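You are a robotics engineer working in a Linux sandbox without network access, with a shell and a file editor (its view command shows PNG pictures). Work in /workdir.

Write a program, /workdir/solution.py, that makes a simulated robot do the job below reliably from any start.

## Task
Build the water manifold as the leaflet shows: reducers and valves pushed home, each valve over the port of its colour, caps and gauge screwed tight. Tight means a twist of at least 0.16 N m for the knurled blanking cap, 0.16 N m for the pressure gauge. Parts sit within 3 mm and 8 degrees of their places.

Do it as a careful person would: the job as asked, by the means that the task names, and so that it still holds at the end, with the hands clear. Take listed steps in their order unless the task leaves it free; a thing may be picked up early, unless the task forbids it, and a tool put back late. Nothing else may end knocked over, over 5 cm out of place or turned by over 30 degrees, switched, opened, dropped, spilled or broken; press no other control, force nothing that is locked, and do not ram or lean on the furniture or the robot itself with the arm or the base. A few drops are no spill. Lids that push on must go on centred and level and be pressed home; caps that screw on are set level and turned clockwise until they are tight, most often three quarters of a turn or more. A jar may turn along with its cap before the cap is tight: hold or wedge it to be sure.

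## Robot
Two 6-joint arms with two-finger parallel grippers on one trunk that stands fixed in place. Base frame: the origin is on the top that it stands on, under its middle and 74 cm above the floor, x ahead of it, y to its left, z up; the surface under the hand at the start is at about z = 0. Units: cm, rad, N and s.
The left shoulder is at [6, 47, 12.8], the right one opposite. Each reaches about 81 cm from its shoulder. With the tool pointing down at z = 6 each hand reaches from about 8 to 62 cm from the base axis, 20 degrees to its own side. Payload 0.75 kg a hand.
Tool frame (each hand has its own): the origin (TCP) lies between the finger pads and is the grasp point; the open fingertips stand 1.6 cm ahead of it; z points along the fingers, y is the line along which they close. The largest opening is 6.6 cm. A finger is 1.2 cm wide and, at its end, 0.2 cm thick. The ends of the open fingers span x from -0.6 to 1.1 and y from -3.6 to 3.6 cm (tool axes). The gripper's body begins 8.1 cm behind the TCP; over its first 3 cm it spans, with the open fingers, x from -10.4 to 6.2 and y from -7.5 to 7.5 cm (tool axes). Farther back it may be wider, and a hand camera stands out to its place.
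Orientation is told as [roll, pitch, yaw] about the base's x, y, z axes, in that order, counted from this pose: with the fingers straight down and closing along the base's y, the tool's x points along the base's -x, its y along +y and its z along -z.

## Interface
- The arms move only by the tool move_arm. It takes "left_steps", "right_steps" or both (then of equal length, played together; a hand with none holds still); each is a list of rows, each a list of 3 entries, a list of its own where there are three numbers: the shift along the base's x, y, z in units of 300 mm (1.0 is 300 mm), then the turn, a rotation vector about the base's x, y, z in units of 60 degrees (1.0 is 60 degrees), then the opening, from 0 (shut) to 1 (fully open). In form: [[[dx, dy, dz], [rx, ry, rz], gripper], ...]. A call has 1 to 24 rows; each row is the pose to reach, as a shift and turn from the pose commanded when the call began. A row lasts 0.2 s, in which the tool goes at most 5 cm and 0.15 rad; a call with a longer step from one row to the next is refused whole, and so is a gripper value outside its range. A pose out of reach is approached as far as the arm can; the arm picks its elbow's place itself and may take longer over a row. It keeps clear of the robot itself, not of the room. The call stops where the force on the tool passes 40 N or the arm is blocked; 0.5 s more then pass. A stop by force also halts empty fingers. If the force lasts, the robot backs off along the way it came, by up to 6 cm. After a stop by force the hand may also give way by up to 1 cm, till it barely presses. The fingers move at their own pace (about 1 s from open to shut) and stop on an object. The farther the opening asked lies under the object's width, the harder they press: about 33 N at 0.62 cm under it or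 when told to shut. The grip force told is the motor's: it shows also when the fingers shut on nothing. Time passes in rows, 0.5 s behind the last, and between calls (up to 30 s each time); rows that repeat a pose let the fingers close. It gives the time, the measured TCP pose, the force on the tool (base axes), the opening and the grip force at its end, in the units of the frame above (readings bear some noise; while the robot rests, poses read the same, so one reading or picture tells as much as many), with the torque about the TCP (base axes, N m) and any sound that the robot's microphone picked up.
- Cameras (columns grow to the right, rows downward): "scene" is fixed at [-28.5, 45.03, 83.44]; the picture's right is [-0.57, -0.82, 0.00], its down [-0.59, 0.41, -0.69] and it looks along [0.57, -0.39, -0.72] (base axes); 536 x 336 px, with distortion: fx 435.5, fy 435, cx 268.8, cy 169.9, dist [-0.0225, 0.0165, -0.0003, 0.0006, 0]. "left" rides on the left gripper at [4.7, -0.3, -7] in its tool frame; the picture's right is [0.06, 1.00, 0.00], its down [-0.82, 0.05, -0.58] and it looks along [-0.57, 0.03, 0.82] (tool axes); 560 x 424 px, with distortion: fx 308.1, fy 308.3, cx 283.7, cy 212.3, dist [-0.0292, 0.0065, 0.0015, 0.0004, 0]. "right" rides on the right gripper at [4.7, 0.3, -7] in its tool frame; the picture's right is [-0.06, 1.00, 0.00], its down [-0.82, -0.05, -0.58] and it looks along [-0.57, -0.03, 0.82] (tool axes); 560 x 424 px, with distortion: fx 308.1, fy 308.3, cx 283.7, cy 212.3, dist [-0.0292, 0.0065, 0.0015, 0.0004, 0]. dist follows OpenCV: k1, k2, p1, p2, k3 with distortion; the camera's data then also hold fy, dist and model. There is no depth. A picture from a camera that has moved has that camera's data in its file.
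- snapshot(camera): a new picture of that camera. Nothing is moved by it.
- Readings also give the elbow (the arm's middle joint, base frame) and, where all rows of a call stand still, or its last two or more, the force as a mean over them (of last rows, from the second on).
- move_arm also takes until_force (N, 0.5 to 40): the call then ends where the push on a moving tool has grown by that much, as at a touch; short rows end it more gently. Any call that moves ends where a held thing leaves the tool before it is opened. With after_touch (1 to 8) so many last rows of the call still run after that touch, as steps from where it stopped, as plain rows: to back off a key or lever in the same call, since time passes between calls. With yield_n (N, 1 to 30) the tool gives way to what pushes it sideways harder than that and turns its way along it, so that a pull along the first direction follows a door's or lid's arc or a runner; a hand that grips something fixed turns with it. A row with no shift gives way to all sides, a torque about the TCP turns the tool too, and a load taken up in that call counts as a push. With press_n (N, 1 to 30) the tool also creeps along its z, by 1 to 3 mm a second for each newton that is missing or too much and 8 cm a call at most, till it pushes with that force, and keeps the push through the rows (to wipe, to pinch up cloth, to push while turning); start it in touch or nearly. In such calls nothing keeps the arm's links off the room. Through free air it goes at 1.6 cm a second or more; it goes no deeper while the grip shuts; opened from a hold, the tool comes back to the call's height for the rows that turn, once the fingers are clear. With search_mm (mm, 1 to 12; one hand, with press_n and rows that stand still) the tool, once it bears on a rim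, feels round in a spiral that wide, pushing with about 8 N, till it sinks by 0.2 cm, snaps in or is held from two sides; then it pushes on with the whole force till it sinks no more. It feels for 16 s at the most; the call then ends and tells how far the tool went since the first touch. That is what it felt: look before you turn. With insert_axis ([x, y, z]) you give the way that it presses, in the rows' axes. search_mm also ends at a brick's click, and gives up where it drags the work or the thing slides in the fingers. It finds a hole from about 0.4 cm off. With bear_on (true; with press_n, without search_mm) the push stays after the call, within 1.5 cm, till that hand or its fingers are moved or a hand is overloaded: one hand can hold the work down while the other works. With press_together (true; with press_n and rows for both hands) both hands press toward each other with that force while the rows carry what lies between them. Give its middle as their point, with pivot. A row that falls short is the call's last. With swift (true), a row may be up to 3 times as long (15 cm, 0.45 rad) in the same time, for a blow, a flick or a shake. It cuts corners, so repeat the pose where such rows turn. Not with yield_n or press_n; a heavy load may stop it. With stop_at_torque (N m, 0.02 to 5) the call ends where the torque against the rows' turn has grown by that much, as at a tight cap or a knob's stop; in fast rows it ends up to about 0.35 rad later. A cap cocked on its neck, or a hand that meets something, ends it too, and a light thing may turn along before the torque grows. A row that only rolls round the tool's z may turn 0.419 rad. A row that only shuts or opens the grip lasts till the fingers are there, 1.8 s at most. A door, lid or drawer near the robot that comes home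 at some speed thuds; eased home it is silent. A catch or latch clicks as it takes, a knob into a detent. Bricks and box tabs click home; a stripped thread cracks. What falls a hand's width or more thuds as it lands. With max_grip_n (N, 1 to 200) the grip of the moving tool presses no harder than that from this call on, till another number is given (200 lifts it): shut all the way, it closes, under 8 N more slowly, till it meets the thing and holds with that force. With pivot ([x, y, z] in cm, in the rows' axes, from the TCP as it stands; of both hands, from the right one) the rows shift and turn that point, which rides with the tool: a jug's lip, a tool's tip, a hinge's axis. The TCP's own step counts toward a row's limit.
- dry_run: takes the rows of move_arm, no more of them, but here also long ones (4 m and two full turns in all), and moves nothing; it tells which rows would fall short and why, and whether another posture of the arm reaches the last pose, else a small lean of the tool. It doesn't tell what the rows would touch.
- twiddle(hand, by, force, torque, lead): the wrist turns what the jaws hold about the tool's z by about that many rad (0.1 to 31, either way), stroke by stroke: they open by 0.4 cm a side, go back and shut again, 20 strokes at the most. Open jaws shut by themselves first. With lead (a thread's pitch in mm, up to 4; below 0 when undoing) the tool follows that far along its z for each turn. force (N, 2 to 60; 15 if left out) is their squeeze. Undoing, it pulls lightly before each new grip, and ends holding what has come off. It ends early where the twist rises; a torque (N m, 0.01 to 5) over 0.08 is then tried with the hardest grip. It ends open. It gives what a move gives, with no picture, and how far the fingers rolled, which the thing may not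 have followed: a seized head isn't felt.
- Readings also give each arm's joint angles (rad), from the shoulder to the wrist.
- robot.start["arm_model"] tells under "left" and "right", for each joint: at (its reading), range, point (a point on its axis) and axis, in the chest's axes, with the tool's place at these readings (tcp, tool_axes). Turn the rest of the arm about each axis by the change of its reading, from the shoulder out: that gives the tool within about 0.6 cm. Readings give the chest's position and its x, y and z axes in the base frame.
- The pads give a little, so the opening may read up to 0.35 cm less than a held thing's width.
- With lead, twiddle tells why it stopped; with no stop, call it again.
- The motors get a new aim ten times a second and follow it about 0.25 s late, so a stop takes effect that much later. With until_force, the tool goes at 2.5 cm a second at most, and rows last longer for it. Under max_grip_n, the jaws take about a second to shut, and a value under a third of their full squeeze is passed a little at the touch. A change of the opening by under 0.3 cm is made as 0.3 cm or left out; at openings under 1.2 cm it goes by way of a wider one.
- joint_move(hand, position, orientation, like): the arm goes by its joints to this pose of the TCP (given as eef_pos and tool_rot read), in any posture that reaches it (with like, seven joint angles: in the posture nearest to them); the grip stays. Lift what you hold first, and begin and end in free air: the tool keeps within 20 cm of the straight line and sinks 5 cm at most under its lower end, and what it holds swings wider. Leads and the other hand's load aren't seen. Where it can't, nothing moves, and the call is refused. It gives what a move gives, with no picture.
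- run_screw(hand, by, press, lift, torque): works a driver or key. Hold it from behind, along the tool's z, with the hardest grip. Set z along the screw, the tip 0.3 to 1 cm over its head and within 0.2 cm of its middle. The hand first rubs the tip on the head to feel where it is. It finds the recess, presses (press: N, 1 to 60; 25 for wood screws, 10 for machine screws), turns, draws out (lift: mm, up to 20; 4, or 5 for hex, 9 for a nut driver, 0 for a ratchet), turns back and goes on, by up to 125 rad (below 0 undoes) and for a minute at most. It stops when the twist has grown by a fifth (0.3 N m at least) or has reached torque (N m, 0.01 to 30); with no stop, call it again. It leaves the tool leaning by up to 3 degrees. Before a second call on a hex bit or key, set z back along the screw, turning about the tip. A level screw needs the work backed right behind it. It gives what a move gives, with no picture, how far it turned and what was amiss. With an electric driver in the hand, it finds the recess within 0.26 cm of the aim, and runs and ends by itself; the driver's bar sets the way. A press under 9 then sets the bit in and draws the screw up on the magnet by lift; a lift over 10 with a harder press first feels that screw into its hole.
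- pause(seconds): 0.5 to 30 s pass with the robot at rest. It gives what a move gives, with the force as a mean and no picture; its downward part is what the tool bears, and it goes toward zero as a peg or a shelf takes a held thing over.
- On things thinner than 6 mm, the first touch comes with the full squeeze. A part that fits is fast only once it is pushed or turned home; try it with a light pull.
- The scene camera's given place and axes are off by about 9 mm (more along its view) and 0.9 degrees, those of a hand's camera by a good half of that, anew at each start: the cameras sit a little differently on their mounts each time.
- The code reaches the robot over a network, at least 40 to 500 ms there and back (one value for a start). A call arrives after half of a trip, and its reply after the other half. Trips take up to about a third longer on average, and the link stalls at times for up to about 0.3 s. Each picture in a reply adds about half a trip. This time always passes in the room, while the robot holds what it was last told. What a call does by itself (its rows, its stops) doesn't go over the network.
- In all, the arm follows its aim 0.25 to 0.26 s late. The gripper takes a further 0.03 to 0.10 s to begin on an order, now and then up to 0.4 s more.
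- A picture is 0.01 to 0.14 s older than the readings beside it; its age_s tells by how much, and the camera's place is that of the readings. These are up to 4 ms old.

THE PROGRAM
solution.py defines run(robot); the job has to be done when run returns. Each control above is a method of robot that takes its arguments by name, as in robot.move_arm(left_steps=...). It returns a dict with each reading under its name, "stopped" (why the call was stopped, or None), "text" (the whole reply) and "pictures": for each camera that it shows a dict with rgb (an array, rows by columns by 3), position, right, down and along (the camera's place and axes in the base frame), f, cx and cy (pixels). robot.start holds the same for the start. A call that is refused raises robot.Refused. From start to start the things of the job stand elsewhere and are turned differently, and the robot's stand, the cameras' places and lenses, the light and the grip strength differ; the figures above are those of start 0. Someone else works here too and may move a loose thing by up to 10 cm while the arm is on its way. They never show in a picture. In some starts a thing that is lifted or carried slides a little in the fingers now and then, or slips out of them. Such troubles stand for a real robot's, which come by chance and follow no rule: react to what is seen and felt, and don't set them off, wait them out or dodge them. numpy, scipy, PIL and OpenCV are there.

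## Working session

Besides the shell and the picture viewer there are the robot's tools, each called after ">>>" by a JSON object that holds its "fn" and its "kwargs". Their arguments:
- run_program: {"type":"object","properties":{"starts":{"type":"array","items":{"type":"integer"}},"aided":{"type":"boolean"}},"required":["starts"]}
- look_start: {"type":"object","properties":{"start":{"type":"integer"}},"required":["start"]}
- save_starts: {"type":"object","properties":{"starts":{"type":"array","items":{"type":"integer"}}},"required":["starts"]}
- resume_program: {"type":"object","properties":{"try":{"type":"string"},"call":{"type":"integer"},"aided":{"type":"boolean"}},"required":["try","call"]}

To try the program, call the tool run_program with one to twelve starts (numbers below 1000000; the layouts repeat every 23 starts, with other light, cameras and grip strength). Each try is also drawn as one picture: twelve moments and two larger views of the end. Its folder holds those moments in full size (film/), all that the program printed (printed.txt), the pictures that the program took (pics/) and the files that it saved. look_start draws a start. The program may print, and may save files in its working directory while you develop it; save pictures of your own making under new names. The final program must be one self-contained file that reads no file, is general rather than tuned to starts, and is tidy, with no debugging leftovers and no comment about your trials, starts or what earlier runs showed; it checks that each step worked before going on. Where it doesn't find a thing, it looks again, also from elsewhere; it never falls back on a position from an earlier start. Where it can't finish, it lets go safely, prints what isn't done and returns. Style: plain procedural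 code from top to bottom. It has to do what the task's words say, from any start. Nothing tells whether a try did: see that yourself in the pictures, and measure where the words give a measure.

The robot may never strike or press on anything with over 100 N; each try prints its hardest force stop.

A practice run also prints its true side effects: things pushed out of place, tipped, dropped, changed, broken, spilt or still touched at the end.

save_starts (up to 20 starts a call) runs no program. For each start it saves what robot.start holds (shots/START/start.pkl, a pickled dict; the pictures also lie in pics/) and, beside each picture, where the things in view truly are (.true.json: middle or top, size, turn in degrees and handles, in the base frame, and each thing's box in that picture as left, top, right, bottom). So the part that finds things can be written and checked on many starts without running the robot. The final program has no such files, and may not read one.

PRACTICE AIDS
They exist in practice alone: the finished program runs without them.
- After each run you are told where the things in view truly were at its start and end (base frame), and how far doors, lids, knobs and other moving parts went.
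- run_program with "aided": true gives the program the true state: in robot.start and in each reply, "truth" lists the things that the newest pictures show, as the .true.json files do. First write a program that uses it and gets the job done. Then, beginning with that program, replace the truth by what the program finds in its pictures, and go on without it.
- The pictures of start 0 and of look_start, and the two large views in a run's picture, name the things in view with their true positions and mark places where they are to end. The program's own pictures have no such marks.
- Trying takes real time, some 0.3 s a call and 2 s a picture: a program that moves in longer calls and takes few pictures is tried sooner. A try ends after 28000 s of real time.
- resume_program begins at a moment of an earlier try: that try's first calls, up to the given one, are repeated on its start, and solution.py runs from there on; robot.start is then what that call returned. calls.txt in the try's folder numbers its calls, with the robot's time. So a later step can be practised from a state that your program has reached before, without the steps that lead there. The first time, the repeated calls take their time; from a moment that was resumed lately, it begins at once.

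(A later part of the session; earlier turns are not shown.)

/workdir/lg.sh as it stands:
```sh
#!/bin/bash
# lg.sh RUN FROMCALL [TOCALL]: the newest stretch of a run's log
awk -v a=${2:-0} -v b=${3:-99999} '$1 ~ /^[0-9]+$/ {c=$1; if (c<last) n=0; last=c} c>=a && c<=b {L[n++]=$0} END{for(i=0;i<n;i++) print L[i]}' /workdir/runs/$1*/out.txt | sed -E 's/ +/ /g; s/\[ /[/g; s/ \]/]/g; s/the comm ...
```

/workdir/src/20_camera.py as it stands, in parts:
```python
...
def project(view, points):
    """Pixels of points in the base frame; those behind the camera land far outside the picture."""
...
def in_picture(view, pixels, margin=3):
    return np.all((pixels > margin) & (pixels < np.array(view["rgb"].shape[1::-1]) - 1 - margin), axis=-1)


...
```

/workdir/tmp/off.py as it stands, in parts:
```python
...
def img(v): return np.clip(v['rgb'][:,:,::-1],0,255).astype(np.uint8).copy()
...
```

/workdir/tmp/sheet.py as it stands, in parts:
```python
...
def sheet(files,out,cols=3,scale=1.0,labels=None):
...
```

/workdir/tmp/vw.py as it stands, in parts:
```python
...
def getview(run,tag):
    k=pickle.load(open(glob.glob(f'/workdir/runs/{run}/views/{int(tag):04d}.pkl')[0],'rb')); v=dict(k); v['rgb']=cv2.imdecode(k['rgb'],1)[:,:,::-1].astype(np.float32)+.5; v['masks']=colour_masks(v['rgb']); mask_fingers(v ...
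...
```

>>> {"fn": "run_program", "kwargs": {"starts": [0,1,3,7,8,13,15,18,19,20,21,22], "aided": true}}

```text
start 0: the program ran to its end; ended at 2258 s after 1074 calls; force stops 0; side effects: none; picture: runs/041_start0/film.png
truly, at the start (base frame, cm): copper reducer middle [10.8, 10.4, 1.1], turned 46.0 degrees; blue valve middle [39.3, 0.8, 1.2], turned 13.0 degrees; knurled blanking cap middle [21.3, -1.5, 0.8], turned 160.0 degrees; copper reducer middle [32.4, 27.4, 1.1], turned -153.0 degrees; green valve middle [2.4, -22.9, 1.2], turned 8.0 degrees; knurled blanking cap middle [21.5, 30.0, 0.8], turned -108.0 degrees; copper reducer middle [49.5, 10.2, 1.1], turned -122.0 degrees; yellow valve middle [48.8, -2.5, 1.2], turned -7.0 degrees; knurled blanking cap middle [41.7, -6.2, 0.8], turned -88.0 degrees; copper reducer middle [44.0, 27.2, 1.1], turned 107.0 degrees; red valve middle [39.0, -46.9, 1.2], turned -20.0 degrees; knurled blanking cap middle [48.2, -13.7, 0.8], turned 163.0 degrees; pressure gauge middle [14.2, -10.6, 1.6], turned -129.0 degrees; leaflet middle [65.9, 6.6, 13.3], turned -89.0 degrees
truly, at the end (base frame, cm): copper reducer middle [28.0, 13.0, 8.7], turned -95.0 degrees; blue valve middle [27.3, 13.0, 13.2], turned -93.0 degrees; knurled blanking cap middle [28.0, 6.0, 15.6], turned -52.0 degrees; copper reducer middle [28.0, 6.0, 8.7], turned -88.0 degrees; green valve middle [27.3, 6.0, 13.2], turned -91.0 degrees; knurled blanking cap middle [28.0, 13.0, 15.6], turned 6.0 degrees; copper reducer middle [28.0, -8.0, 8.7], turned -79.0 degrees; yellow valve middle [27.3, -1.0, 13.2], turned -90.0 degrees; knurled blanking cap middle [27.9, -8.0, 15.6], turned 146.0 degrees; copper reducer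 middle [28.0, -1.0, 8.7], turned -81.0 degrees; red valve middle [27.3, -8.0, 13.2], turned -90.0 degrees; knurled blanking cap middle [28.0, -1.0, 15.6], turned 10.0 degrees; pressure gauge middle [28.0, -15.0, 6.6], turned 78.0 degrees
the manifold is built

start 1: the program ran to its end; ended at 1343 s after 683 calls; force stops 6, the hardest at 43 N; side effects: manifold valve2 is still touched; picture: runs/041_start1/film.png
truly, at the start (base frame, cm): copper reducer middle [34.7, 35.2, 1.1], turned 30.0 degrees; blue valve middle [42.4, -7.9, 1.2], turned 63.0 degrees; knurled blanking cap middle [32.0, 43.4, 0.8], turned -110.0 degrees; green valve middle [44.0, -23.6, 1.2], turned 11.0 degrees; knurled blanking cap middle [32.7, 27.9, 0.8], turned -126.0 degrees; copper reducer middle [45.0, 15.0, 1.1], turned -148.0 degrees; yellow valve middle [20.4, -5.5, 1.3], turned -34.0 degrees; knurled blanking cap middle [41.5, 4.1, 0.8], turned 34.0 degrees; copper reducer middle [7.4, 31.3, 1.1], turned -163.0 degrees; red valve middle [42.2, -35.7, 1.2], turned -32.0 degrees; knurled blanking cap middle [18.8, -46.5, 0.8], turned 109.0 degrees; pressure gauge middle [35.1, 18.5, 1.6], turned 22.0 degrees; sink trap carton middle [68.0, -46.0, 5.0], turned -97.0 degrees
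truly, at the end (base frame, cm): copper reducer middle [28.0, -1.0, 8.7], turned -85.0 degrees; blue valve middle [27.3, 13.0, 13.2], turned -92.0 degrees; knurled blanking cap middle [32.0, 43.4, 0.8], turned -110.0 degrees; copper reducer middle [28.0, -8.0, 8.7], turned -91.0 degrees; green valve middle [6.5, 27.0, 3.7], turned 98.0 degrees; knurled blanking cap middle [32.7, 27.9, 0.8], turned -126.0 degrees; copper reducer middle [28.0, 6.0, 8.7], turned -103.0 degrees; yellow valve middle [12.7, -27.3, 1.2], turned 55.0 degrees; knurled blanking cap middle [41.5, 4.1, 0.8], turned 34.0 degrees; copper reducer middle [28.0, 13.0, 8.7], turned -80.0 degrees; red valve middle [42.2, -35.7, 1.2], turned -32.0 degrees; knurled blanking cap middle [24.1, -33.6, 0.8], turned 139.0 degrees; pressure gauge middle [28.0, -15.0, 6.6], turned -165.0 degrees
mishap: the left arm doesn't reach [29.  5. 19.]
mishap: the left arm doesn't reach [30.  6. 19.]
mishap: the left arm doesn't reach [30.  6. 19.]
mishap: the left arm doesn't reach [30.  6. 19.]
mishap: the left arm doesn't reach [29.  5. 19.]
mishap: the left arm doesn't reach [30.  6. 19.]
giving up: too many mishaps in one step
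mishap: the left arm was stopped: stopped in row 9 (left hand): the force on the tool passed its limit at 40 N (the readings are from after the stop); the commanded pose is now the measured one
mishap: the left arm was stopped: stopped in row 9 (left hand): the force on the tool passed its limit at 40 N (the readings are from after the stop); the commanded pose is now the measured one
mishap: the left arm was stopped: stopped in row 8 (left hand): the force on the tool passed its limit at 40 N (the readings are from after the stop); the commanded pose is now the measured one
mishap: the left arm was stopped: stopped in row 9 (left hand): the force on the tool passed its limit at 42 N (the readings are from after the stop); the commanded pose is now the measured one
mishap: the left arm was stopped: stopped in row 8 (left hand): the force on the tool passed its limit at 43 N (the readings are from after the stop); the commanded pose is now the measured one
mishap: the left arm was stopped: stopped in row 8 (left hand): the force on the tool passed its limit at 40 N (the readings are from after the stop); the commanded pose is now the measured one
the hands aren't clear: too many mishaps in one step
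not done: green valve (green), yellow valve (yellow), red valve (red), cap (blue), cap (green), cap (yellow), cap (red)

start 3: the program ran to its end; ended at 1997 s after 1021 calls; force stops 0; side effects: none; picture: runs/041_start3/film.png
truly, at the start (base frame, cm): copper reducer middle [16.2, -7.2, 1.1], turned -150.0 degrees; blue valve middle [48.4, -2.3, 1.2], turned 117.0 degrees; knurled blanking cap middle [44.1, 4.8, 0.8], turned -142.0 degrees; copper reducer middle [31.3, 23.0, 1.1], turned -25.0 degrees; green valve middle [20.7, 3.1, 1.3], turned -11.0 degrees; knurled blanking cap middle [32.5, 32.5, 0.8], turned 168.0 degrees; copper reducer middle [39.3, -4.6, 1.1], turned 134.0 degrees; yellow valve middle [48.3, -39.6, 1.2], turned 51.0 degrees; knurled blanking cap middle [21.5, -31.6, 0.8], turned -22.0 degrees; copper reducer middle [34.6, 13.4, 1.1], turned 99.0 degrees; red valve middle [6.1, -27.3, 1.2], turned 98.0 degrees; knurled blanking cap middle [30.6, -34.0, 0.8], turned 140.0 degrees; pressure gauge middle [58.4, -28.7, 1.6], turned -62.0 degrees; leaflet middle [65.7, 0.0, 13.3], turned -93.0 degrees
truly, at the end (base frame, cm): copper reducer middle [28.0, 13.0, 8.7], turned -105.0 degrees; blue valve middle [27.3, 13.0, 13.2], turned -92.0 degrees; knurled blanking cap middle [28.0, 6.0, 15.6], turned 25.0 degrees; copper reducer middle [28.0, -1.0, 8.7], turned -96.0 degrees; green valve middle [27.3, 6.0, 13.2], turned -90.0 degrees; knurled blanking cap middle [28.0, 13.0, 15.6], turned -90.0 degrees; copper reducer middle [28.0, 6.0, 8.7], turned -85.0 degrees; yellow valve middle [27.3, -1.0, 13.2], turned -92.0 degrees; knurled blanking cap middle [28.0, -8.0, 15.6], turned -127.0 degrees; copper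 reducer middle [28.0, -8.0, 8.7], turned -78.0 degrees; red valve middle [27.3, -8.0, 13.2], turned -90.0 degrees; knurled blanking cap middle [28.0, -1.0, 15.6], turned 0.0 degrees; pressure gauge middle [28.0, -15.0, 6.6], turned -67.0 degrees
the manifold is built

start 7: the program ran to its end; ended at 2150 s after 981 calls; force stops 0; side effects: none; picture: runs/041_start7/film.png
truly, at the start (base frame, cm): copper reducer middle [31.6, 42.8, 1.1], turned -99.0 degrees; blue valve middle [47.9, -14.7, 1.2], turned 63.0 degrees; knurled blanking cap middle [12.4, 23.9, 0.8], turned -72.0 degrees; copper reducer middle [46.3, 23.6, 1.1], turned 80.0 degrees; green valve middle [17.1, -21.4, 1.2], turned 147.0 degrees; knurled blanking cap middle [33.0, 26.5, 0.8], turned 141.0 degrees; copper reducer middle [12.1, -0.7, 1.1], turned 82.0 degrees; yellow valve middle [42.5, -37.7, 1.2], turned -58.0 degrees; knurled blanking cap middle [30.7, -27.7, 0.8], turned 164.0 degrees; copper reducer middle [10.0, 9.6, 1.1], turned -108.0 degrees; red valve middle [7.5, -23.2, 1.2], turned -67.0 degrees; knurled blanking cap middle [23.5, -30.0, 0.8], turned 7.0 degrees; pressure gauge middle [42.6, 2.5, 1.6], turned 5.0 degrees; sink trap carton middle [68.0, -46.0, 5.0], turned -97.0 degrees
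truly, at the end (base frame, cm): copper reducer middle [28.0, 13.0, 8.7], turned -80.0 degrees; blue valve middle [27.3, 13.0, 13.2], turned -93.0 degrees; knurled blanking cap middle [28.0, 6.0, 15.6], turned 161.0 degrees; copper reducer middle [28.0, -8.0, 8.7], turned -92.0 degrees; green valve middle [27.3, 6.0, 13.2], turned -92.0 degrees; knurled blanking cap middle [28.0, 13.0, 15.6], turned -101.0 degrees; copper reducer middle [28.0, 6.0, 8.7], turned -37.0 degrees; yellow valve middle [27.3, -1.0, 13.2], turned -91.0 degrees; knurled blanking cap middle [28.0, -8.0, 15.6], turned 62.0 degrees; copper reducer middle [28.0, -1.0, 8.7], turned -82.0 degrees; red valve middle [27.3, -8.0, 13.2], turned -91.0 degrees; knurled blanking cap middle [28.0, -1.0, 15.6], turned -142.0 degrees; pressure gauge middle [28.0, -15.0, 6.6], turned 143.0 degrees
the manifold is built

start 8: the program ran to its end; ended at 2268 s after 1107 calls; force stops 0; side effects: none; picture: runs/041_start8/film.png
truly, at the start (base frame, cm): copper reducer middle [6.6, 11.4, 1.1], turned -144.0 degrees; blue valve middle [40.4, 1.2, 1.2], turned -68.0 degrees; knurled blanking cap middle [35.6, 41.6, 0.8], turned -159.0 degrees; copper reducer middle [42.4, 39.4, 1.1], turned -51.0 degrees; green valve middle [11.3, -6.8, 1.2], turned -119.0 degrees; knurled blanking cap middle [30.1, 35.5, 0.8], turned -22.0 degrees; copper reducer middle [39.1, 48.2, 1.1], turned -8.0 degrees; yellow valve middle [38.4, -11.3, 1.2], turned 101.0 degrees; knurled blanking cap middle [20.6, -15.7, 0.8], turned -116.0 degrees; copper reducer middle [39.2, 19.7, 1.1], turned -27.0 degrees; red valve middle [17.9, 4.3, 1.2], turned 42.0 degrees; knurled blanking cap middle [21.9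, -35.6, 0.8], turned 90.0 degrees; pressure gauge middle [46.9, -7.3, 1.6], turned -55.0 degrees; sink trap carton middle [68.0, -36.0, 5.0], turned -97.0 degrees
truly, at the end (base frame, cm): copper reducer middle [28.0, 23.0, 8.7], turned -59.0 degrees; blue valve middle [27.3, 23.0, 13.2], turned -91.0 degrees; knurled blanking cap middle [28.0, 16.0, 15.6], turned 21.0 degrees; copper reducer middle [28.0, 16.0, 8.7], turned -101.0 degrees; green valve middle [27.3, 16.0, 13.2], turned -91.0 degrees; knurled blanking cap middle [28.0, 23.0, 15.6], turned 54.0 degrees; copper reducer middle [28.0, 9.0, 8.7], turned -126.0 degrees; yellow valve middle [27.3, 9.0, 13.2], turned -92.0 degrees; knurled blanking cap middle [28.0, 9.0, 15.6], turned 59.0 degrees; copper reducer middle [28.0, 2.0, 8.7], turned -101.0 degrees; red valve middle [27.3, 2.0, 13.2], turned -93.0 degrees; knurled blanking cap middle [28.0, 2.0, 15.6], turned -69.0 degrees; pressure gauge middle [28.0, -5.0, 6.6], turned 138.0 degrees
the manifold is built

start 13: the program ran to its end; ended at 2540 s after 1116 calls; force stops 0; side effects: none; picture: runs/041_start13/film.png
truly, at the start (base frame, cm): copper reducer middle [34.6, 52.5, 1.1], turned -177.0 degrees; blue valve middle [44.1, -11.0, 1.2], turned -164.0 degrees; knurled blanking cap middle [46.3, 42.3, 0.8], turned 123.0 degrees; copper reducer middle [5.9, 31.0, 1.1], turned 103.0 degrees; green valve middle [14.1, -6.6, 1.2], turned 24.0 degrees; knurled blanking cap middle [45.8, 35.4, 0.8], turned 31.0 degrees; copper reducer middle [8.0, 14.2, 1.1], turned 140.0 degrees; yellow valve middle [40.7, 1.4, 1.2], turned 161.0 degrees; knurled blanking cap middle [37.6, 19.4, 0.8], turned -153.0 degrees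; copper reducer middle [43.8, 52.8, 1.1], turned -92.0 degrees; red valve middle [50.4, -21.4, 1.2], turned 116.0 degrees; knurled blanking cap middle [35.4, -19.5, 0.8], turned 75.0 degrees; pressure gauge middle [5.2, -16.6, 1.6], turned 75.0 degrees; sink trap carton middle [68.0, -36.0, 5.0], turned -97.0 degrees; leaflet middle [63.5, 14.0, 13.3], turned -92.0 degrees
truly, at the end (base frame, cm): copper reducer middle [28.0, 9.0, 8.7], turned -102.0 degrees; blue valve middle [27.3, 23.0, 13.2], turned -91.0 degrees; knurled blanking cap middle [28.0, 9.0, 15.6], turned -153.0 degrees; copper reducer middle [28.0, 2.0, 8.7], turned -88.0 degrees; green valve middle [27.3, 16.0, 13.2], turned -92.0 degrees; knurled blanking cap middle [27.9, 23.0, 15.6], turned 144.0 degrees; copper reducer middle [28.0, 23.0, 8.7], turned -102.0 degrees; yellow valve middle [27.3, 9.0, 13.2], turned -91.0 degrees; knurled blanking cap middle [28.0, 16.0, 15.6], turned 57.0 degrees; copper reducer middle [28.0, 16.0, 8.7], turned -83.0 degrees; red valve middle [27.3, 2.0, 13.2], turned -91.0 degrees; knurled blanking cap middle [27.9, 2.0, 15.6], turned -114.0 degrees; pressure gauge middle [28.0, -5.0, 6.6], turned -120.0 degrees
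mishap: the left arm was stopped: stopped in row 7 (left hand): the held thing left the tool; the commanded pose is now the measured one
mishap: the left arm was stopped: stopped in row 5 (left hand): the held thing left the tool; the commanded pose is now the measured one
mishap: the right arm was stopped: stopped in row 5 (right hand): the held thing left the tool; the commanded pose is now the measured one
the manifold is built

start 15: the program ran to its end; ended at 1888 s after 972 calls; force stops 0; side effects: none; picture: runs/041_start15/film.png
truly, at the start (base frame, cm): copper reducer middle [9.0, 24.9, 1.1], turned 15.0 degrees; blue valve middle [14.9, -17.6, 1.2], turned -73.0 degrees; knurled blanking cap middle [29.5, 26.3, 0.8], turned 121.0 degrees; copper reducer middle [12.9, 33.8, 1.1], turned 14.0 degrees; green valve middle [5.8, -24.3, 1.2], turned -32.0 degrees; knurled blanking cap middle [22.2, 37.0, 0.8], turned 34.0 degrees; copper reducer middle [27.6, 3.1, 1.1], turned 126.0 degrees; yellow valve middle [36.4, 7.7, 1.2], turned 42.0 degrees; knurled blanking cap middle [38.2, -1.2, 0.8], turned -12.0 degrees; copper reducer middle [6.4, 12.8, 1.1], turned -132.0 degrees; red valve middle [26.0, -15.6, 1.2], turned -179.0 degrees; knurled blanking cap middle [28.8, -4.7, 0.8], turned -141.0 degrees; pressure gauge middle [36.1, 25.8, 1.6], turned 97.0 degrees; sink trap carton middle [58.0, -36.0, 5.0], turned -97.0 degrees
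truly, at the end (base frame, cm): copper reducer middle [18.0, 2.0, 8.7], turned -88.0 degrees; blue valve middle [17.3, 23.0, 13.2], turned -87.0 degrees; knurled blanking cap middle [18.0, 16.0, 15.6], turned -47.0 degrees; copper reducer middle [18.0, 16.0, 8.7], turned -124.0 degrees; green valve middle [17.3, 16.0, 13.2], turned -92.0 degrees; knurled blanking cap middle [17.9, 9.1, 15.6], turned -126.0 degrees; copper reducer middle [18.0, 23.0, 8.7], turned -97.0 degrees; yellow valve middle [17.3, 9.1, 13.2], turned -92.0 degrees; knurled blanking cap middle [18.0, 1.9, 15.6], turned -160.0 degrees; copper reducer middle [18.0, 9.0, 8.7], turned -123.0 degrees; red valve middle [17.3, 2.0, 13.2], turned -90.0 degrees; knurled blanking cap middle [17.9, 23.0, 15.6], turned -52.0 degrees; pressure gauge middle [18.0, -5.0, 6.6], turned -57.0 degrees; sink trap carton middle [58.0, -36.0, 5.0], turned -97.0 degrees
the manifold is built

start 18: the program ran to its end; ended at 2344 s after 1012 calls; force stops 0; side effects: none; picture: runs/041_start18/film.png
truly, at the start (base frame, cm): copper reducer middle [39.1, 18.4, 1.1], turned -10.0 degrees; blue valve middle [11.2, -17.6, 1.2], turned -171.0 degrees; knurled blanking cap middle [38.9, 30.2, 0.8], turned -73.0 degrees; copper reducer middle [40.6, 10.9, 1.1], turned -61.0 degrees; green valve middle [11.0, -8.0, 1.2], turned 178.0 degrees; knurled blanking cap middle [18.7, 6.9, 0.8], turned -138.0 degrees; copper reducer middle [12.6, 23.6, 1.1], turned 151.0 degrees; yellow valve middle [44.9, -17.8, 1.2], turned 58.0 degrees; knurled blanking cap middle [32.1, -21.4, 0.8], turned 133.0 degrees; copper reducer middle [38.0, 23.5, 1.1], turned 124.0 degrees; red valve middle [21.1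, -28.6, 1.2], turned -65.0 degrees; knurled blanking cap middle [20.1, -4.1, 0.8], turned -39.0 degrees; pressure gauge middle [41.9, -33.6, 1.6], turned 50.0 degrees; leaflet middle [59.2, 14.4, 13.3], turned -100.0 degrees
truly, at the end (base frame, cm): copper reducer middle [28.0, 9.0, 8.7], turned -124.0 degrees; blue valve middle [27.4, 23.0, 13.2], turned -92.0 degrees; knurled blanking cap middle [28.0, 16.0, 15.6], turned 118.0 degrees; copper reducer middle [28.0, 16.0, 8.7], turned -78.0 degrees; green valve middle [27.3, 16.1, 13.2], turned -93.0 degrees; knurled blanking cap middle [28.0, 9.0, 15.6], turned 159.0 degrees; copper reducer middle [28.0, 23.0, 8.7], turned -75.0 degrees; yellow valve middle [27.3, 9.0, 13.2], turned -92.0 degrees; knurled blanking cap middle [28.0, 2.0, 15.6], turned -58.0 degrees; copper reducer middle [28.0, 2.0, 8.7], turned -35.0 degrees; red valve middle [27.3, 2.0, 13.2], turned -92.0 degrees; knurled blanking cap middle [28.1, 23.0, 15.6], turned 71.0 degrees; pressure gauge middle [28.0, -5.0, 6.6], turned -71.0 degrees
the manifold is built

start 19: the program ran to its end; ended at 3174 s after 1712 calls; force stops 0; side effects: none; picture: runs/041_start19/film.png
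truly, at the start (base frame, cm): copper reducer middle [43.9, 7.1, 1.1], turned 160.0 degrees; blue valve middle [38.1, -46.9, 1.2], turned 45.0 degrees; knurled blanking cap middle [16.3, 14.3, 0.8], turned -107.0 degrees; copper reducer middle [20.1, 3.6, 1.1], turned -92.0 degrees; green valve middle [15.4, -26.8, 1.2], turned 146.0 degrees; knurled blanking cap middle [45.8, 17.4, 0.8], turned 14.0 degrees; copper reducer middle [18.2, -7.0, 1.1], turned 89.0 degrees; yellow valve middle [43.8, -9.0, 1.2], turned -35.0 degrees; knurled blanking cap middle [42.2, -38.8, 0.8], turned 24.0 degrees; copper reducer middle [11.6, 0.6, 1.1], turned -154.0 degrees; red valve middle [43.9, -18.3, 1.2], turned 94.0 degrees; knurled blanking cap middle [12.8, -10.0, 0.8], turned -157.0 degrees; pressure gauge middle [34.2, -14.3, 1.6], turned 115.0 degrees; leaflet middle [63.3, -1.1, 13.3], turned -89.0 degrees
truly, at the end (base frame, cm): copper reducer middle [28.0, -1.0, 8.7], turned -90.0 degrees; blue valve middle [27.3, 13.0, 13.2], turned -92.0 degrees; knurled blanking cap middle [28.0, 13.0, 15.6], turned 54.0 degrees; copper reducer middle [28.0, 6.0, 8.7], turned -102.0 degrees; green valve middle [27.3, 6.0, 13.2], turned -92.0 degrees; knurled blanking cap middle [28.0, 6.0, 15.6], turned -144.0 degrees; copper reducer middle [28.0, 13.0, 8.7], turned -102.0 degrees; yellow valve middle [27.3, -1.0, 13.2], turned -91.0 degrees; knurled blanking cap middle [28.0, -1.0, 15.6], turned -96.0 degrees; copper reducer middle [28.0, -8.0, 8.7], turned -80.0 degrees; red valve middle [27.3, -8.0, 13.2], turned -91.0 degrees; knurled blanking cap middle [12.8, -10.0, 0.8], turned -157.0 degrees; pressure gauge middle [28.0, -15.0, 6.6], turned 152.0 degrees
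mishap: no loose cap is to be seen
mishap: no loose cap is to be seen
mishap: no loose cap is to be seen
mishap: no loose cap is to be seen
mishap: no loose cap is to be seen
mishap: no loose cap is to be seen
giving up: too many mishaps in one step
not done: cap (red)

start 20: the program ran to its end; ended at 2132 s after 1039 calls; force stops 0; side effects: none; picture: runs/041_start20/film.png
truly, at the start (base frame, cm): copper reducer middle [35.1, 8.2, 1.1], turned -105.0 degrees; blue valve middle [44.0, -8.9, 1.2], turned 94.0 degrees; knurled blanking cap middle [38.1, 26.1, 0.8], turned -92.0 degrees; copper reducer middle [23.5, 36.5, 1.1], turned -122.0 degrees; green valve middle [19.1, -9.8, 1.2], turned -131.0 degrees; knurled blanking cap middle [10.4, 4.9, 0.8], turned -30.0 degrees; copper reducer middle [11.2, 31.0, 1.1], turned -58.0 degrees; knurled blanking cap middle [48.4, 4.8, 0.8], turned -48.0 degrees; copper reducer middle [49.9, 32.2, 1.1], turned -180.0 degrees; red valve middle [48.6, -33.0, 1.2], turned 118.0 degrees; knurled blanking cap middle [31.8, -38.0, 0.8], turned -159.0 degrees; pressure gauge middle [38.3, -17.4, 1.6], turned -34.0 degrees; sink trap carton middle [68.0, -46.0, 5.0], turned -97.0 degrees
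truly, at the end (base frame, cm): copper reducer middle [28.0, -8.0, 8.7], turned -78.0 degrees; blue valve middle [27.3, 13.0, 13.2], turned -93.0 degrees; knurled blanking cap middle [28.0, 13.0, 15.6], turned 6.0 degrees; copper reducer middle [28.0, 13.0, 8.7], turned -81.0 degrees; green valve middle [27.3, 6.0, 13.2], turned -90.0 degrees; knurled blanking cap middle [28.0, 6.0, 15.6], turned -95.0 degrees; copper reducer middle [28.0, -1.0, 8.7], turned -105.0 degrees; yellow valve middle [27.3, -1.0, 13.2], turned -91.0 degrees; knurled blanking cap middle [28.0, -8.0, 15.6], turned 131.0 degrees; copper reducer middle [28.0, 6.0, 8.7], turned -80.0 degrees; red valve middle [27.3, -8.0, 13.2], turned -92.0 degrees; knurled blanking cap middle [28.0, -1.0, 15.6], turned 78.0 degrees; pressure gauge middle [28.0, -15.0, 6.6], turned 174.0 degrees
the manifold is built

start 21: the program ran to its end; ended at 1968 s after 1033 calls; force stops 0; side effects: none; picture: runs/041_start21/film.png
truly, at the start (base frame, cm): copper reducer middle [51.9, 14.4, 1.1], turned -37.0 degrees; blue valve middle [39.6, 5.0, 1.2], turned -115.0 degrees; knurled blanking cap middle [38.8, 17.4, 0.8], turned 27.0 degrees; copper reducer middle [49.8, 24.8, 1.1], turned 49.0 degrees; green valve middle [41.2, -5.2, 1.2], turned -67.0 degrees; knurled blanking cap middle [41.1, 34.0, 0.8], turned -38.0 degrees; copper reducer middle [29.1, 26.8, 1.1], turned 132.0 degrees; yellow valve middle [41.6, -27.8, 1.2], turned -104.0 degrees; knurled blanking cap middle [15.9, -32.8, 0.8], turned -36.0 degrees; copper reducer middle [40.3, 39.3, 1.1], turned 168.0 degrees; red valve middle [49.2, -29.9, 1.2], turned -9.0 degrees; knurled blanking cap middle [18.5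, -17.6, 0.8], turned -75.0 degrees; pressure gauge middle [8.8, -16.4, 1.6], turned -80.0 degrees; sink trap carton middle [68.0, -46.0, 5.0], turned -97.0 degrees; leaflet middle [64.2, -12.0, 13.3], turned -90.0 degrees
truly, at the end (base frame, cm): copper reducer middle [28.0, -8.0, 8.7], turned -80.0 degrees; blue valve middle [27.3, 13.0, 13.2], turned -91.0 degrees; knurled blanking cap middle [28.0, 6.0, 15.6], turned -130.0 degrees; copper reducer middle [28.0, -1.0, 8.7], turned -82.0 degrees; green valve middle [27.3, 6.0, 13.2], turned -92.0 degrees; knurled blanking cap middle [28.1, 13.0, 15.6], turned 37.0 degrees; copper reducer middle [28.0, 13.0, 8.7], turned -102.0 degrees; yellow valve middle [27.3, -1.0, 13.2], turned -94.0 degrees; knurled blanking cap middle [28.0, -8.1, 15.6], turned -142.0 degrees; copper reducer middle [28.0, 6.0, 8.7], turned -78.0 degrees; red valve middle [27.3, -8.0, 13.2], turned -90.0 degrees; knurled blanking cap middle [27.9, -1.1, 15.6], turned 113.0 degrees; pressure gauge middle [28.0, -15.0, 6.6], turned 72.0 degrees
the manifold is built

start 22: the program ran to its end; ended at 2308 s after 1064 calls; force stops 0; side effects: none; picture: runs/041_start22/film.png
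truly, at the start (base frame, cm): copper reducer middle [34.6, 31.1, 1.1], turned -98.0 degrees; blue valve middle [15.6, -7.9, 1.3], turned -17.0 degrees; knurled blanking cap middle [12.6, 0.0, 0.8], turned 64.0 degrees; copper reducer middle [19.4, 33.2, 1.1], turned -45.0 degrees; green valve middle [8.9, -30.1, 1.2], turned -120.0 degrees; knurled blanking cap middle [5.7, 12.5, 0.8], turned 58.0 degrees; copper reducer middle [13.1, 7.9, 1.1], turned -92.0 degrees; yellow valve middle [32.9, -48.2, 1.2], turned -23.0 degrees; knurled blanking cap middle [43.2, -5.0, 0.8], turned -175.0 degrees; copper reducer middle [32.6, 2.8, 1.1], turned 102.0 degrees; red valve middle [7.2, -12.6, 1.2], turned 144.0 degrees; pressure gauge middle [38.5, 12.7, 1.6], turned 11.0 degrees; sink trap carton middle [63.0, -51.0, 5.0], turned -97.0 degrees
truly, at the end (base frame, cm): copper reducer middle [23.0, 1.0, 8.7], turned -81.0 degrees; blue valve middle [22.3, 8.0, 13.2], turned -91.0 degrees; knurled blanking cap middle [23.0, 1.0, 15.6], turned -67.0 degrees; copper reducer middle [23.0, -13.0, 8.7], turned -101.0 degrees; green valve middle [22.3, 1.0, 13.2], turned -89.0 degrees; knurled blanking cap middle [23.0, 8.0, 15.6], turned -148.0 degrees; copper reducer middle [23.0, -6.0, 8.7], turned -87.0 degrees; yellow valve middle [22.3, -6.0, 13.2], turned -89.0 degrees; knurled blanking cap middle [23.0, -13.0, 15.6], turned 111.0 degrees; copper reducer middle [23.0, 8.0, 8.7], turned -82.0 degrees; red valve middle [22.3, -13.0, 13.2], turned -91.0 degrees; knurled blanking cap middle [23.0, -6.0, 15.6], turned -95.0 degrees; pressure gauge middle [23.0, -20.0, 6.6], turned -164.0 degrees
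the manifold is built
```

```bash
cd /workdir; grep -n "^ *[0-9]* *[0-9.]* > mount\|> let_go" runs/041_start1/out.txt | tail -9 | cut -c1-80; grep -A2 "stock" runs/041_start1/out.txt | head -8 | cut -c1-330; W=170 ./lg.sh 041_start1/ 575 720 | head -70
```

```text
537: 635 1262.0 > mount green green
550: 641 1270.7 > mount green green
563: 647 1279.4 > mount green green
576: 654 1289.2 > let_go 
586: 660 1304.5 > let_go 
596: 665 1313.0 > let_go 
606: 670 1321.4 > let_go 
616: 675 1329.5 > let_go 
626: 680 1337.7 > let_go 
  36   60.6   stock [28.4  -1.08 -0.01] 14 gre(44,-24)0.92 red(42,-36)0.92 cap(33,43)0.80 gau(36,18)0.80 red(35,35)0.77 blu(43,-9)0.76 yel(20,-5)0.74 cap(33,28)0.74 red(46,15)0.74 red(8,31)0.73 cap(19,-47)0.71 red(5,20)0.68 cap(42,4)0.63
  36   60.6      left [ 0.9   0.51 -0.58 -1.68 -1.36 -2.95] [ 0.13 -0.11 -0.6 ] [ 0.55 -0.27 -0.45]
  36   60.6      right [ 0.49  0.27 -0.33 -3.46  0.54  3.36] [ 0.01  0.67 -0.38] [-0.22  0.09  0.06]
--
  68  156.5   stock [28.14 -1.39 -0.01] 14 red(41,-36)0.92 gre(43,-24)0.90 gau(36,18)0.81 cap(33,43)0.80 blu(43,-9)0.78 yel(20,-5)0.76 red(35,35)0.75 red(46,14)0.74 cap(33,28)0.74 red(8,31)0.72 cap(19,-47)0.71 red(5,20)0.69 cap(42,4)0.64
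  68  156.5      left [ 1.24  0.67 -0.86 -1.63 -1.36 -2.87] [ 0.09 -0.07 -0.59] [ 0.65 -0.18 -0.33]
  68  156.5      right [ 0.35  0.54 -0.37 -3.11  1.07  3.69] [ 0.01  0.61 -0.26] [-0.2   0.02 -0.15]awk: fatal: cannot open file `/workdir/runs/041_start1/*/out.txt' for reading: No such file or directory
```

```bash
cd /workdir && grep "stock" runs/041_start19/out.txt | cut -c1-330 | head -8; cat tmp/s5.py; ls runs/041_start19 runs/041_start19/views | head -20
```

```text
  36   61.4   stock [28.62 -0.54  0.01] 14 blu(39,-48)0.96 gre(17,-27)0.93 yel(44,-8)0.78 gau(35,-14)0.77 cap(17,15)0.77 red(21,4)0.70 red(45,-18)0.70 red(45,8)0.68 cap(43,-39)0.66 red(19,-7)0.65 cap(46,18)0.65 red(12,1)0.56
  68  155.4   stock [28.38 -0.8   0.  ] 14 blu(39,-47)0.97 gre(16,-27)0.92 gau(35,-14)0.80 yel(44,-8)0.78 cap(17,15)0.78 red(45,-18)0.75 red(44,7)0.69 red(21,4)0.68 red(19,-7)0.68 cap(43,-39)0.66 cap(46,18)0.66
 387  759.3         stock [28.38 -0.8   0.  ] 14 blu(39,-47)0.96 gre(16,-27)0.94 yel(44,-8)0.79 red(45,-18)0.76 cap(43,-39)0.75 cap(46,18)0.65 cap(17,15)0.65 red(12,1)0.55
 961 1884.2         stock [28.38 -0.8   0.  ] 14 
 995 1942.2         stock [28.38 -0.8   0.  ] 14 
1029 2000.3         stock [28.38 -0.8   0.  ] 14 
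1063 2059.3   stock [28.38 -0.8   0.  ] 14 
1097 2117.7         stock [28.38 -0.8   0.  ] 14 
from vw import *
run,a,b=sys.argv[1],int(sys.argv[2]),int(sys.argv[3])
V=[getview(run,f[-8:-4]) for f in sorted(glob.glob(f'/workdir/runs/{run}/views/*.pkl')) if a<=int(f[-8:-4])<=b]
job=getjob(run,b); job.setdefault('refuted',[])
print(len(V),' '.join('%s(%.0f,%.0f)%.2f'%(p['name'][:3],*p['pose'][0][:2],p['score']) for p in find_parts(job,V)))
m=top_view(job,V,level_grid(BENCH,.2,1.25)); cv2.imwrite('a.png',cv2.resize(mapimg(m),None,fx=2,fy=2))
runs/041_start19:
calls.txt
ck
film
film.png
out.txt
pics
printed.txt
solution.py
views

runs/041_start19/views:
0071.pkl
0075.pkl
0085.pkl
0088.pkl
0096.pkl
0099.pkl
0104.pkl
0107.pkl
```

```bash
cd /workdir && sed -i 's#runs/\$1\*/out.txt#runs/$1/out.txt#' lg.sh; W=150 ./lg.sh 041_start1 575 662 | grep -v "back_off" | head -90 | tail -75
```

```text
 596 1171.8 nudge [28.34 5.61 17.29] tcp [28.51 5.49 17.74] z [0.03 -0.01] q5 1.12 F [10 -19 4] tw -0.02 w 2.55 
 597 1171.8 reply: stopped in row 6 (left hand): it sank and bears again, or is held from two sides; 
 597 1186.0 press left 8 6 search_mm=4 -> STOP:stopped in row 6 (left hand): it sank and bears again, or is held from two sides; the comm [1] tcp [26.
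 598 1187.6 settle left [26.71 5.45 20.06] 0.800 3 -> 0.134 [1] tcp [26.79 5.38 19.9] z [0.07 -0.03] q5 1.19 F [-4 8 -1] tw -0.00 w 2.57 
 600 1188.9 locate green sure 0.79 at [27.62 8.23 20.7] moved [-0.28 0.04 -0.26] [-2.5 -16.2 -0.4] tilt 16.5 yaw 179.0 | err [0.32 -0.36 -0.08] tilt 1
 600 1188.9 locate reducer plugged sure 0.66 at [28.19 5.59 8.71] moved [0.01 -0.07 0.01] [-0.1 0.5 -0.] tilt 0.5 yaw 179.3 | err [0.19 -0.41 0.01] ti
 600 1188.9 mouth green [28.22 5.6 12.41] [0.04 -0.06 0.01]
 609 1200.8 settle left [28.76 5.65 18.] 0.110 8 -> 0.091 [8] tcp [28.72 5.66 17.94] z [-0.26 -0.04] q5 1.02 F [-7 9 -1] tw 0.03 w 2.57 
 610 1202.0 nudge [28.76 5.65 16.9] tcp [28.81 5.5 17.76] z [-0.24 -0.06] q5 1.01 F [12 -17 5] tw -0.02 w 2.57 
 611 1224.3 press left 8 6 search_mm=4 -> ok [1] tcp [24.18 4.48 11.92] z [-0.22 -0.05] q5 1.05 F [1 -3 5] tw -0.00 w 2.55 
 613 1226.9 settle left [24.13 4.55 14.83] 0.800 3 -> 0.203 [1] tcp [24.21 4.69 14.58] z [-0.22 -0.05] q5 1.06 F [0 -2 -2] tw 0.01 w 2.55 
 615 1228.6 locate green sure 0.35 at [26.48 8.48 20.96] moved [0.61 0. 0.44] [-0. -5.3 0.3] tilt 6.1 yaw 179.9 | err [-1.54 -0.22 -0.5] tilt 58 yaw -
 615 1228.6 locate green sure 0.82 at [28.13 8.59 21.9] moved [-0.76 -0.02 -0.87] [3.5 -58.4 -2.1] tilt 58.9 yaw -169.3 | err [0.41 -0.17 -0.03] tilt 
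 615 1228.6 locate reducer plugged sure 0.00 at [28.17 5.66 8.7] moved [0. 0. 0.] [0. 0. 0.] tilt 0.0 yaw 179.3 | err [0.17 -0.34 0.] tilt 0 yaw -103.
 615 1228.6 mouth green None None
 617 1235.2 locate green sure 0.79 at [25.39 5.57 21.28] moved [-0.02 -0. 0.04] [0. -0.2 0.] tilt 27.4 yaw -175.7 | err [0.38 -0.17 -0.17] tilt 27 yaw
 617 1235.2 locate reducer plugged sure 0.00 at [28.17 5.66 8.7] moved [0. 0. 0.] [0. 0. 0.] tilt 0.0 yaw 179.3 | err [0.17 -0.34 0.] tilt 0 yaw -103.
 617 1235.2 mouth green None None
 619 1239.0 locate green sure 0.79 at [26.16 11.65 18.24] moved [-0.01 0. 0.01] [0. -0.1 0.] tilt 21.7 yaw -179.1 | err [0.44 -0.16 -0.17] tilt 21 yaw
 619 1239.0 locate reducer plugged sure 0.49 at [28.17 5.17 8.77] moved [-0. -0.49 0.07] [0.1 -0. 0.] tilt 0.1 yaw 179.3 | err [0.17 -0.83 0.07] tilt 
 619 1239.0 mouth green [28.17 5.16 12.47] [-0. -0.5 0.07]
 619 1239.0 !! enter RuntimeError("the left arm doesn't reach [29. 5. 19.]")
 619 1239.0 !! set_on RuntimeError("the left arm doesn't reach [29. 5. 19.]")
 619 1239.0 !! mount RuntimeError("the left arm doesn't reach [29. 5. 19.]")
 623 1245.8 settle left [31.38 12.6 21.83] 1.500 3 -> 2.880 [3] tcp [28.62 12.08 20.5] z [-0.89 -0.1] q5 0.62 F [-15 10 0] tw 0.07 w 2.55 
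 623 1245.8 > mount green green
 623 1245.8 > fetch green green
 623 1245.8 < fetch left
 623 1245.8 > set_on left green
 623 1245.8 > enter left green
 625 1246.9 locate green sure 0.81 at [25.64 10.92 18.32] moved [0. -0. -0.] [0. -0. 0.1] tilt 23.9 yaw -178.7 | err [0.42 -0.2 -0.21] tilt 23 yaw -79
 625 1246.9 locate reducer plugged sure 0.57 at [28.4 5.86 8.81] moved [0.23 0.2 0.11] [0.4 -0.2 -0.] tilt 0.5 yaw 179.3 | err [0.4 -0.14 0.11] tilt 0
 625 1246.9 mouth green [28.39 5.83 12.51] [0.21 0.17 0.11]
 625 1246.9 !! enter RuntimeError("the left arm doesn't reach [30. 6. 19.]")
 625 1246.9 !! set_on RuntimeError("the left arm doesn't reach [30. 6. 19.]")
 625 1246.9 !! mount RuntimeError("the left arm doesn't reach [30. 6. 19.]")
 629 1254.2 settle left [30.95 12.05 22.01] 1.500 3 -> 1.640 [3] tcp [29.45 11.49 21.41] z [-0.88 -0.12] q5 0.63 F [-6 4 0] tw -0.01 w 2.55 
 629 1254.2 > mount green green
 629 1254.2 > fetch green green
 629 1254.2 < fetch left
 629 1254.2 > set_on left green
 629 1254.2 > enter left green
 631 1255.3 locate green sure 0.84 at [25.95 11.29 18.15] moved [-0. -0. 0.01] [0. -0.1 0.1] tilt 24.0 yaw -178.7 | err [0.43 -0.13 -0.18] tilt 23 yaw
 631 1255.3 locate reducer plugged sure 0.59 at [28.38 5.84 8.8] moved [0.21 0.18 0.1] [-0.2 -0.2 0.] tilt 0.3 yaw 179.3 | err [0.38 -0.16 0.1] tilt 0
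 631 1255.3 mouth green [28.37 5.85 12.5] [0.2 0.19 0.1]
 631 1255.3 !! enter RuntimeError("the left arm doesn't reach [30. 6. 19.]")
 631 1255.3 !! set_on RuntimeError("the left arm doesn't reach [30. 6. 19.]")
 631 1255.3 !! mount RuntimeError("the left arm doesn't reach [30. 6. 19.]")
 635 1262.0 settle left [31.3 12.36 21.85] 1.500 3 -> 1.707 [3] tcp [29.68 11.95 21.23] z [-0.88 -0.13] q5 0.62 F [-16 11 1] tw 0.08 w 2.55 
 635 1262.0 > mount green green
 635 1262.0 > fetch green green
 635 1262.0 < fetch left
 635 1262.0 > set_on left green
 635 1262.0 > enter left green
 637 1263.7 locate green sure 0.82 at [25.87 11.3 19.36] moved [0. -0. -0.] [0. 0. 0.1] tilt 25.8 yaw -178.2 | err [0.46 -0.12 -0.19] tilt 25 yaw -79.
 637 1263.7 locate reducer plugged sure 0.63 at [28.35 5.82 8.79] moved [0.17 0.16 0.09] [0. 0.6 -0.] tilt 0.6 yaw 179.3 | err [0.35 -0.18 0.09] tilt 
 637 1263.7 mouth green [28.39 5.82 12.49] [0.21 0.16 0.09]
 637 1263.7 !! enter RuntimeError("the left arm doesn't reach [30. 6. 19.]")
 637 1263.7 !! set_on RuntimeError("the left arm doesn't reach [30. 6. 19.]")
 637 1263.7 !! mount RuntimeError("the left arm doesn't reach [30. 6. 19.]")
 641 1270.7 settle left [31.05 12.41 23.05] 1.500 3 -> 1.856 [3] tcp [29.29 11.99 22.26] z [-0.87 -0.13] q5 0.62 F [-12 8 0] tw 0.08 w 2.55 
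 641 1270.7 > mount green green
 641 1270.7 > fetch green green
 641 1270.7 < fetch left
 641 1270.7 > set_on left green
 641 1270.7 > enter left green
 643 1272.0 locate green sure 0.79 at [26.22 11.05 18.29] moved [0.01 -0. -0.01] [0. 0.1 0.1] tilt 23.6 yaw -178.4 | err [0.5 -0.17 -0.24] tilt 23 yaw
 643 1272.0 locate reducer plugged sure 0.55 at [28.21 5.29 8.8] moved [0.03 -0.38 0.1] [-0.5 -0.3 0.] tilt 0.5 yaw 179.3 | err [0.21 -0.71 0.1] tilt 
 643 1272.0 mouth green [28.19 5.31 12.5] [0.02 -0.35 0.1]
 643 1272.0 !! enter RuntimeError("the left arm doesn't reach [29. 5. 19.]")
 643 1272.0 !! set_on RuntimeError("the left arm doesn't reach [29. 5. 19.]")
 643 1272.0 !! mount RuntimeError("the left arm doesn't reach [29. 5. 19.]")
 647 1279.4 settle left [31.43 12.13 22.01] 1.500 3 -> 1.888 [3] tcp [29.64 11.78 21.09] z [-0.88 -0.13] q5 0.64 F [-4 2 0] tw 0.07 w 2.55 
 647 1279.4 > mount green green
 647 1279.4 > fetch green green
```

```bash
cd /workdir/tmp && cat vw.py && python s5.py 041_start19 925 961
```

```text
from off import *
def getview(run,tag):
    k=pickle.load(open(glob.glob(f'/workdir/runs/{run}/views/{int(tag):04d}.pkl')[0],'rb')); v=dict(k); v['rgb']=cv2.imdecode(k['rgb'],1)[:,:,::-1].astype(np.float32)+.5; v['masks']=colour_masks(v['rgb']); mask_fingers(v); return v
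def getjob(run,call):
    f=[f for f in sorted(glob.glob(f'/workdir/runs/{run}/ck/*.pkl')) if int(f[-8:-4])<=int(call)][-1]; return pickle.load(open(f,'rb'))
def drawfits(v,k=2,job=None,mask=False):
    im=cv2.resize(img(v),None,fx=k,fy=k,interpolation=cv2.INTER_CUBIC)
    for f in v['fits']:
        name=f['args'][0]; kind=f['args'][5] or kind_of(name); P,T,vis=part_outline(kind,*f['result'][0],v); dots(im,project(v,P[vis]),k=k,r=14)
    if job: P,T,vis=manifold_outline(job['manifold'],v); dots(im,project(v,P[vis]),(255,255,0),k=k,r=14)
    if mask: cv2.drawContours(im,cv2.findContours(cv2.resize(v['fingers'],None,fx=k,fy=k),cv2.RETR_LIST,cv2.CHAIN_APPROX_NONE)[0],-1,(0,255,0),1)
    return im
if __name__=='__main__':
    ims=[];L=[]
    for a in sys.argv[2:]:
        run,tags=a.split(':')
        for t in tags.split(','): v=getview(run,t); ims.append(drawfits(v,2,getjob(run,t),True)); L.append(run[4:]+':'+t)
    n=int(sys.argv[1]); sheet(ims,'a.png',n,1400/1120/n,L)
15 
```

View /workdir/tmp/a.png

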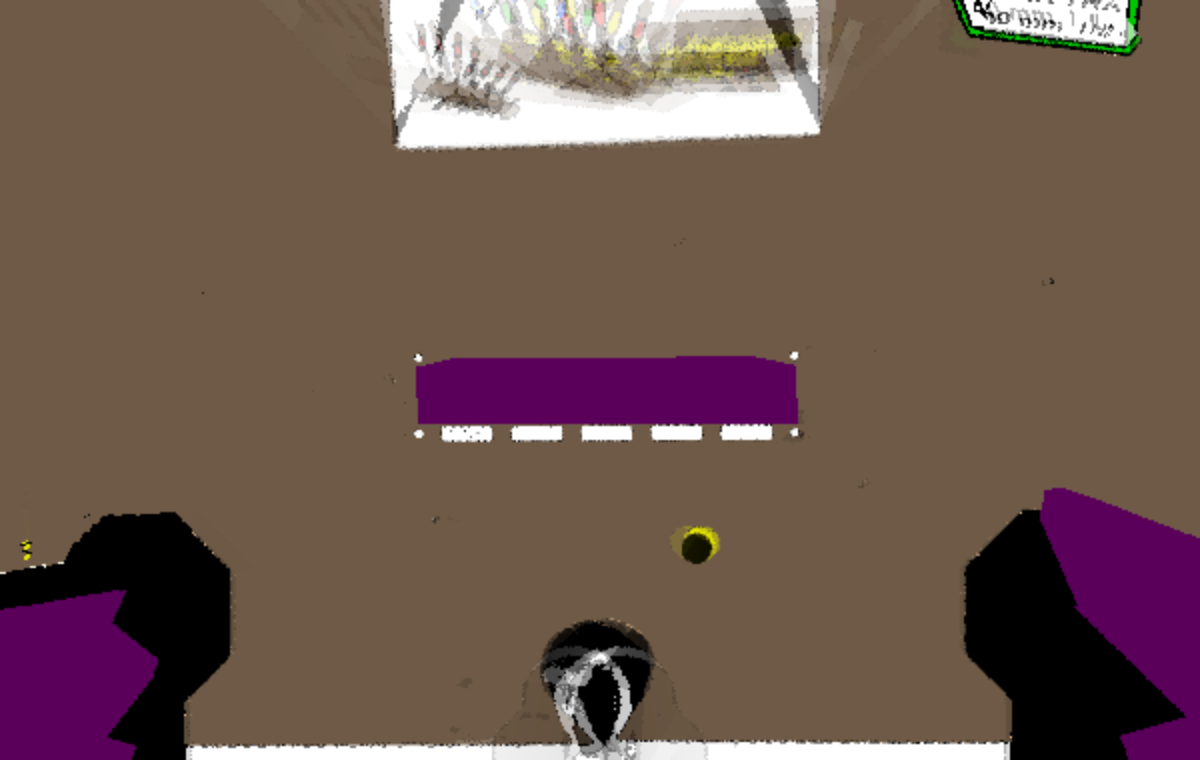

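```bash
cd /workdir/tmp && grep -n -A32 "def colour_masks" ../src/20_camera.py && cat > c9.py <<'E'
from vw import *
run,a,b=sys.argv[1],int(sys.argv[2]),int(sys.argv[3]); P=np.array(eval(sys.argv[4]))
V=[getview(run,f[-8:-4]) for f in sorted(glob.glob(f'/workdir/runs/{run}/views/*.pkl')) if a<=int(f[-8:-4])<=b]
ims=[];L=[]
for v in V:
    u=project(v,P)
    if in_picture(v,u[None],10)[0]:
        c=cv2.getRectSubPix(img(v),(90,90),tuple(map(float,u))); ims.append(cv2.resize(c,None,fx=3,fy=3,interpolation=cv2.INTER_CUBIC)); L.append(v['tag']+v['hand'][0])
        i,j=np.rint(u).astype(int); print(L[-1],v['rgb'][j-2:j+3,i-2:i+3].mean((0,1)).round(),[k for k,m in v['masks'].items() if m[j,i]],'wood',np.median(v['rgb'][v['masks']['wood']],0))
sheet(ims,'a.png',5,1,L)
E
python c9.py 041_start19 925 961 "[12.8,-10,1.6]"
```

```text
8:def colour_masks(rgb):
9-    """Which pixels have which of the job's colours."""
10-    warm, rich = np.log(rgb[..., 0] / rgb[..., 1]), np.log(rgb[..., 1] / rgb[..., 2])
11-    lit = rgb.max(-1) > 45
12-    red = lit & (warm > 0.6) & (rich < 0.1 + 0.4 * warm)
13-    coppery = warm > np.maximum(0.3 + 0.27 * rich, 0.42)
14-    glint = (rgb[..., 1] > 190) & (rich > 0.25 + 1.3 * warm)
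15-    copper = cv2.morphologyEx((lit & coppery & ~red & (rich > 0.35)).astype(np.uint8), cv2.MORPH_OPEN, np.ones((2, 2)))
16-    gleam = cv2.morphologyEx(copper, cv2.MORPH_CLOSE, cv2.getStructuringElement(cv2.MORPH_ELLIPSE, (21, 21))) > 0
17-    return dict(blue=lit & (warm < -0.08) & (rich < -0.2), green=lit & (warm < -0.25) & (rich > 0.2), red=red,
18-                copper=(copper > 0) | gleam & (rgb[..., 0] > 190) & ~red, gold=lit & ~coppery & (warm > -0.05) & ((rich > 0.6) | glint),
19-                white=(rgb[..., 2] > 85) & (abs(warm - 0.04) < 0.12) & (abs(rich - 0.08) < 0.15),
20-                wood=(rgb[..., 0] > 70) & ~coppery & (warm > 0.13) & (abs(rich - 0.42) < 0.16),
21-                dark=(rgb.max(-1) < 75) & (abs(warm - 0.08) < 0.25) & (rich < 0.45) | (rgb.max(-1) < 32))
22-
23-
24-def take_picture(job, hand):
25-    """A picture from a hand's camera, colour-balanced on the bench's wood, with the camera's place as told."""
26-    picture = job["robot"].snapshot(camera=hand)["pictures"][hand]
27-    rgb = cv2.GaussianBlur(picture["rgb"].astype(np.float32), (0, 0), 0.6) + 1
28-    r, g, b = rgb[::4, ::4].reshape(-1, 3).T
29-    wood = (r > 1.1 * g) & (r < 1.5 * g) & (g > 1.25 * b) & (g < 1.75 * b) & (g > 60)
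30-    if wood.sum() > 1500:
31-        job[hand]["gain"] = WOOD / np.median([r[wood], g[wood], b[wood]], axis=1)
32-    rgb *= job[hand]["gain"].astype(np.float32)
33-    u, _, v = np.linalg.svd(np.c_[picture["right"], picture["down"], picture["along"]])
34-    pos, rot = read_pose(job["reply"], hand)
35-    return dict(hand=hand, rgb=rgb, masks=colour_masks(rgb), told=(np.array(picture["position"]), u @ v),
36-                seat=np.r_[rot.T @ (picture["position"] - pos), turn_vector(rot.T @ u @ v)],
37-                width=job["reply"][hand + "_grip_width"], dist=np.array(picture["dist"], float),
38-                lens=np.array([[picture["f"], 0, picture["cx"]], [0, picture["fy"], picture["cy"]], [0, 0, 1]]))
39-
40-
0936l [30. 29. 27.] ['dark'] wood [169.5 133.5  90.5]
0938l [190. 147.  68.] ['gold'] wood [169.5 133.5  90.5]
0940l [57. 47. 35.] ['dark'] wood [170.5 134.5  90.5]
0953r [189. 176. 111.] [] wood [170.5 134.5  90.5]
0955r [190. 178. 108.] [] wood [170.5 134.5  90.5]
0957r [184. 172. 116.] [] wood [170.5 134.5  90.5]
0959r [24. 19. 14.] ['dark'] wood [170.5 134.5  90.5]
```

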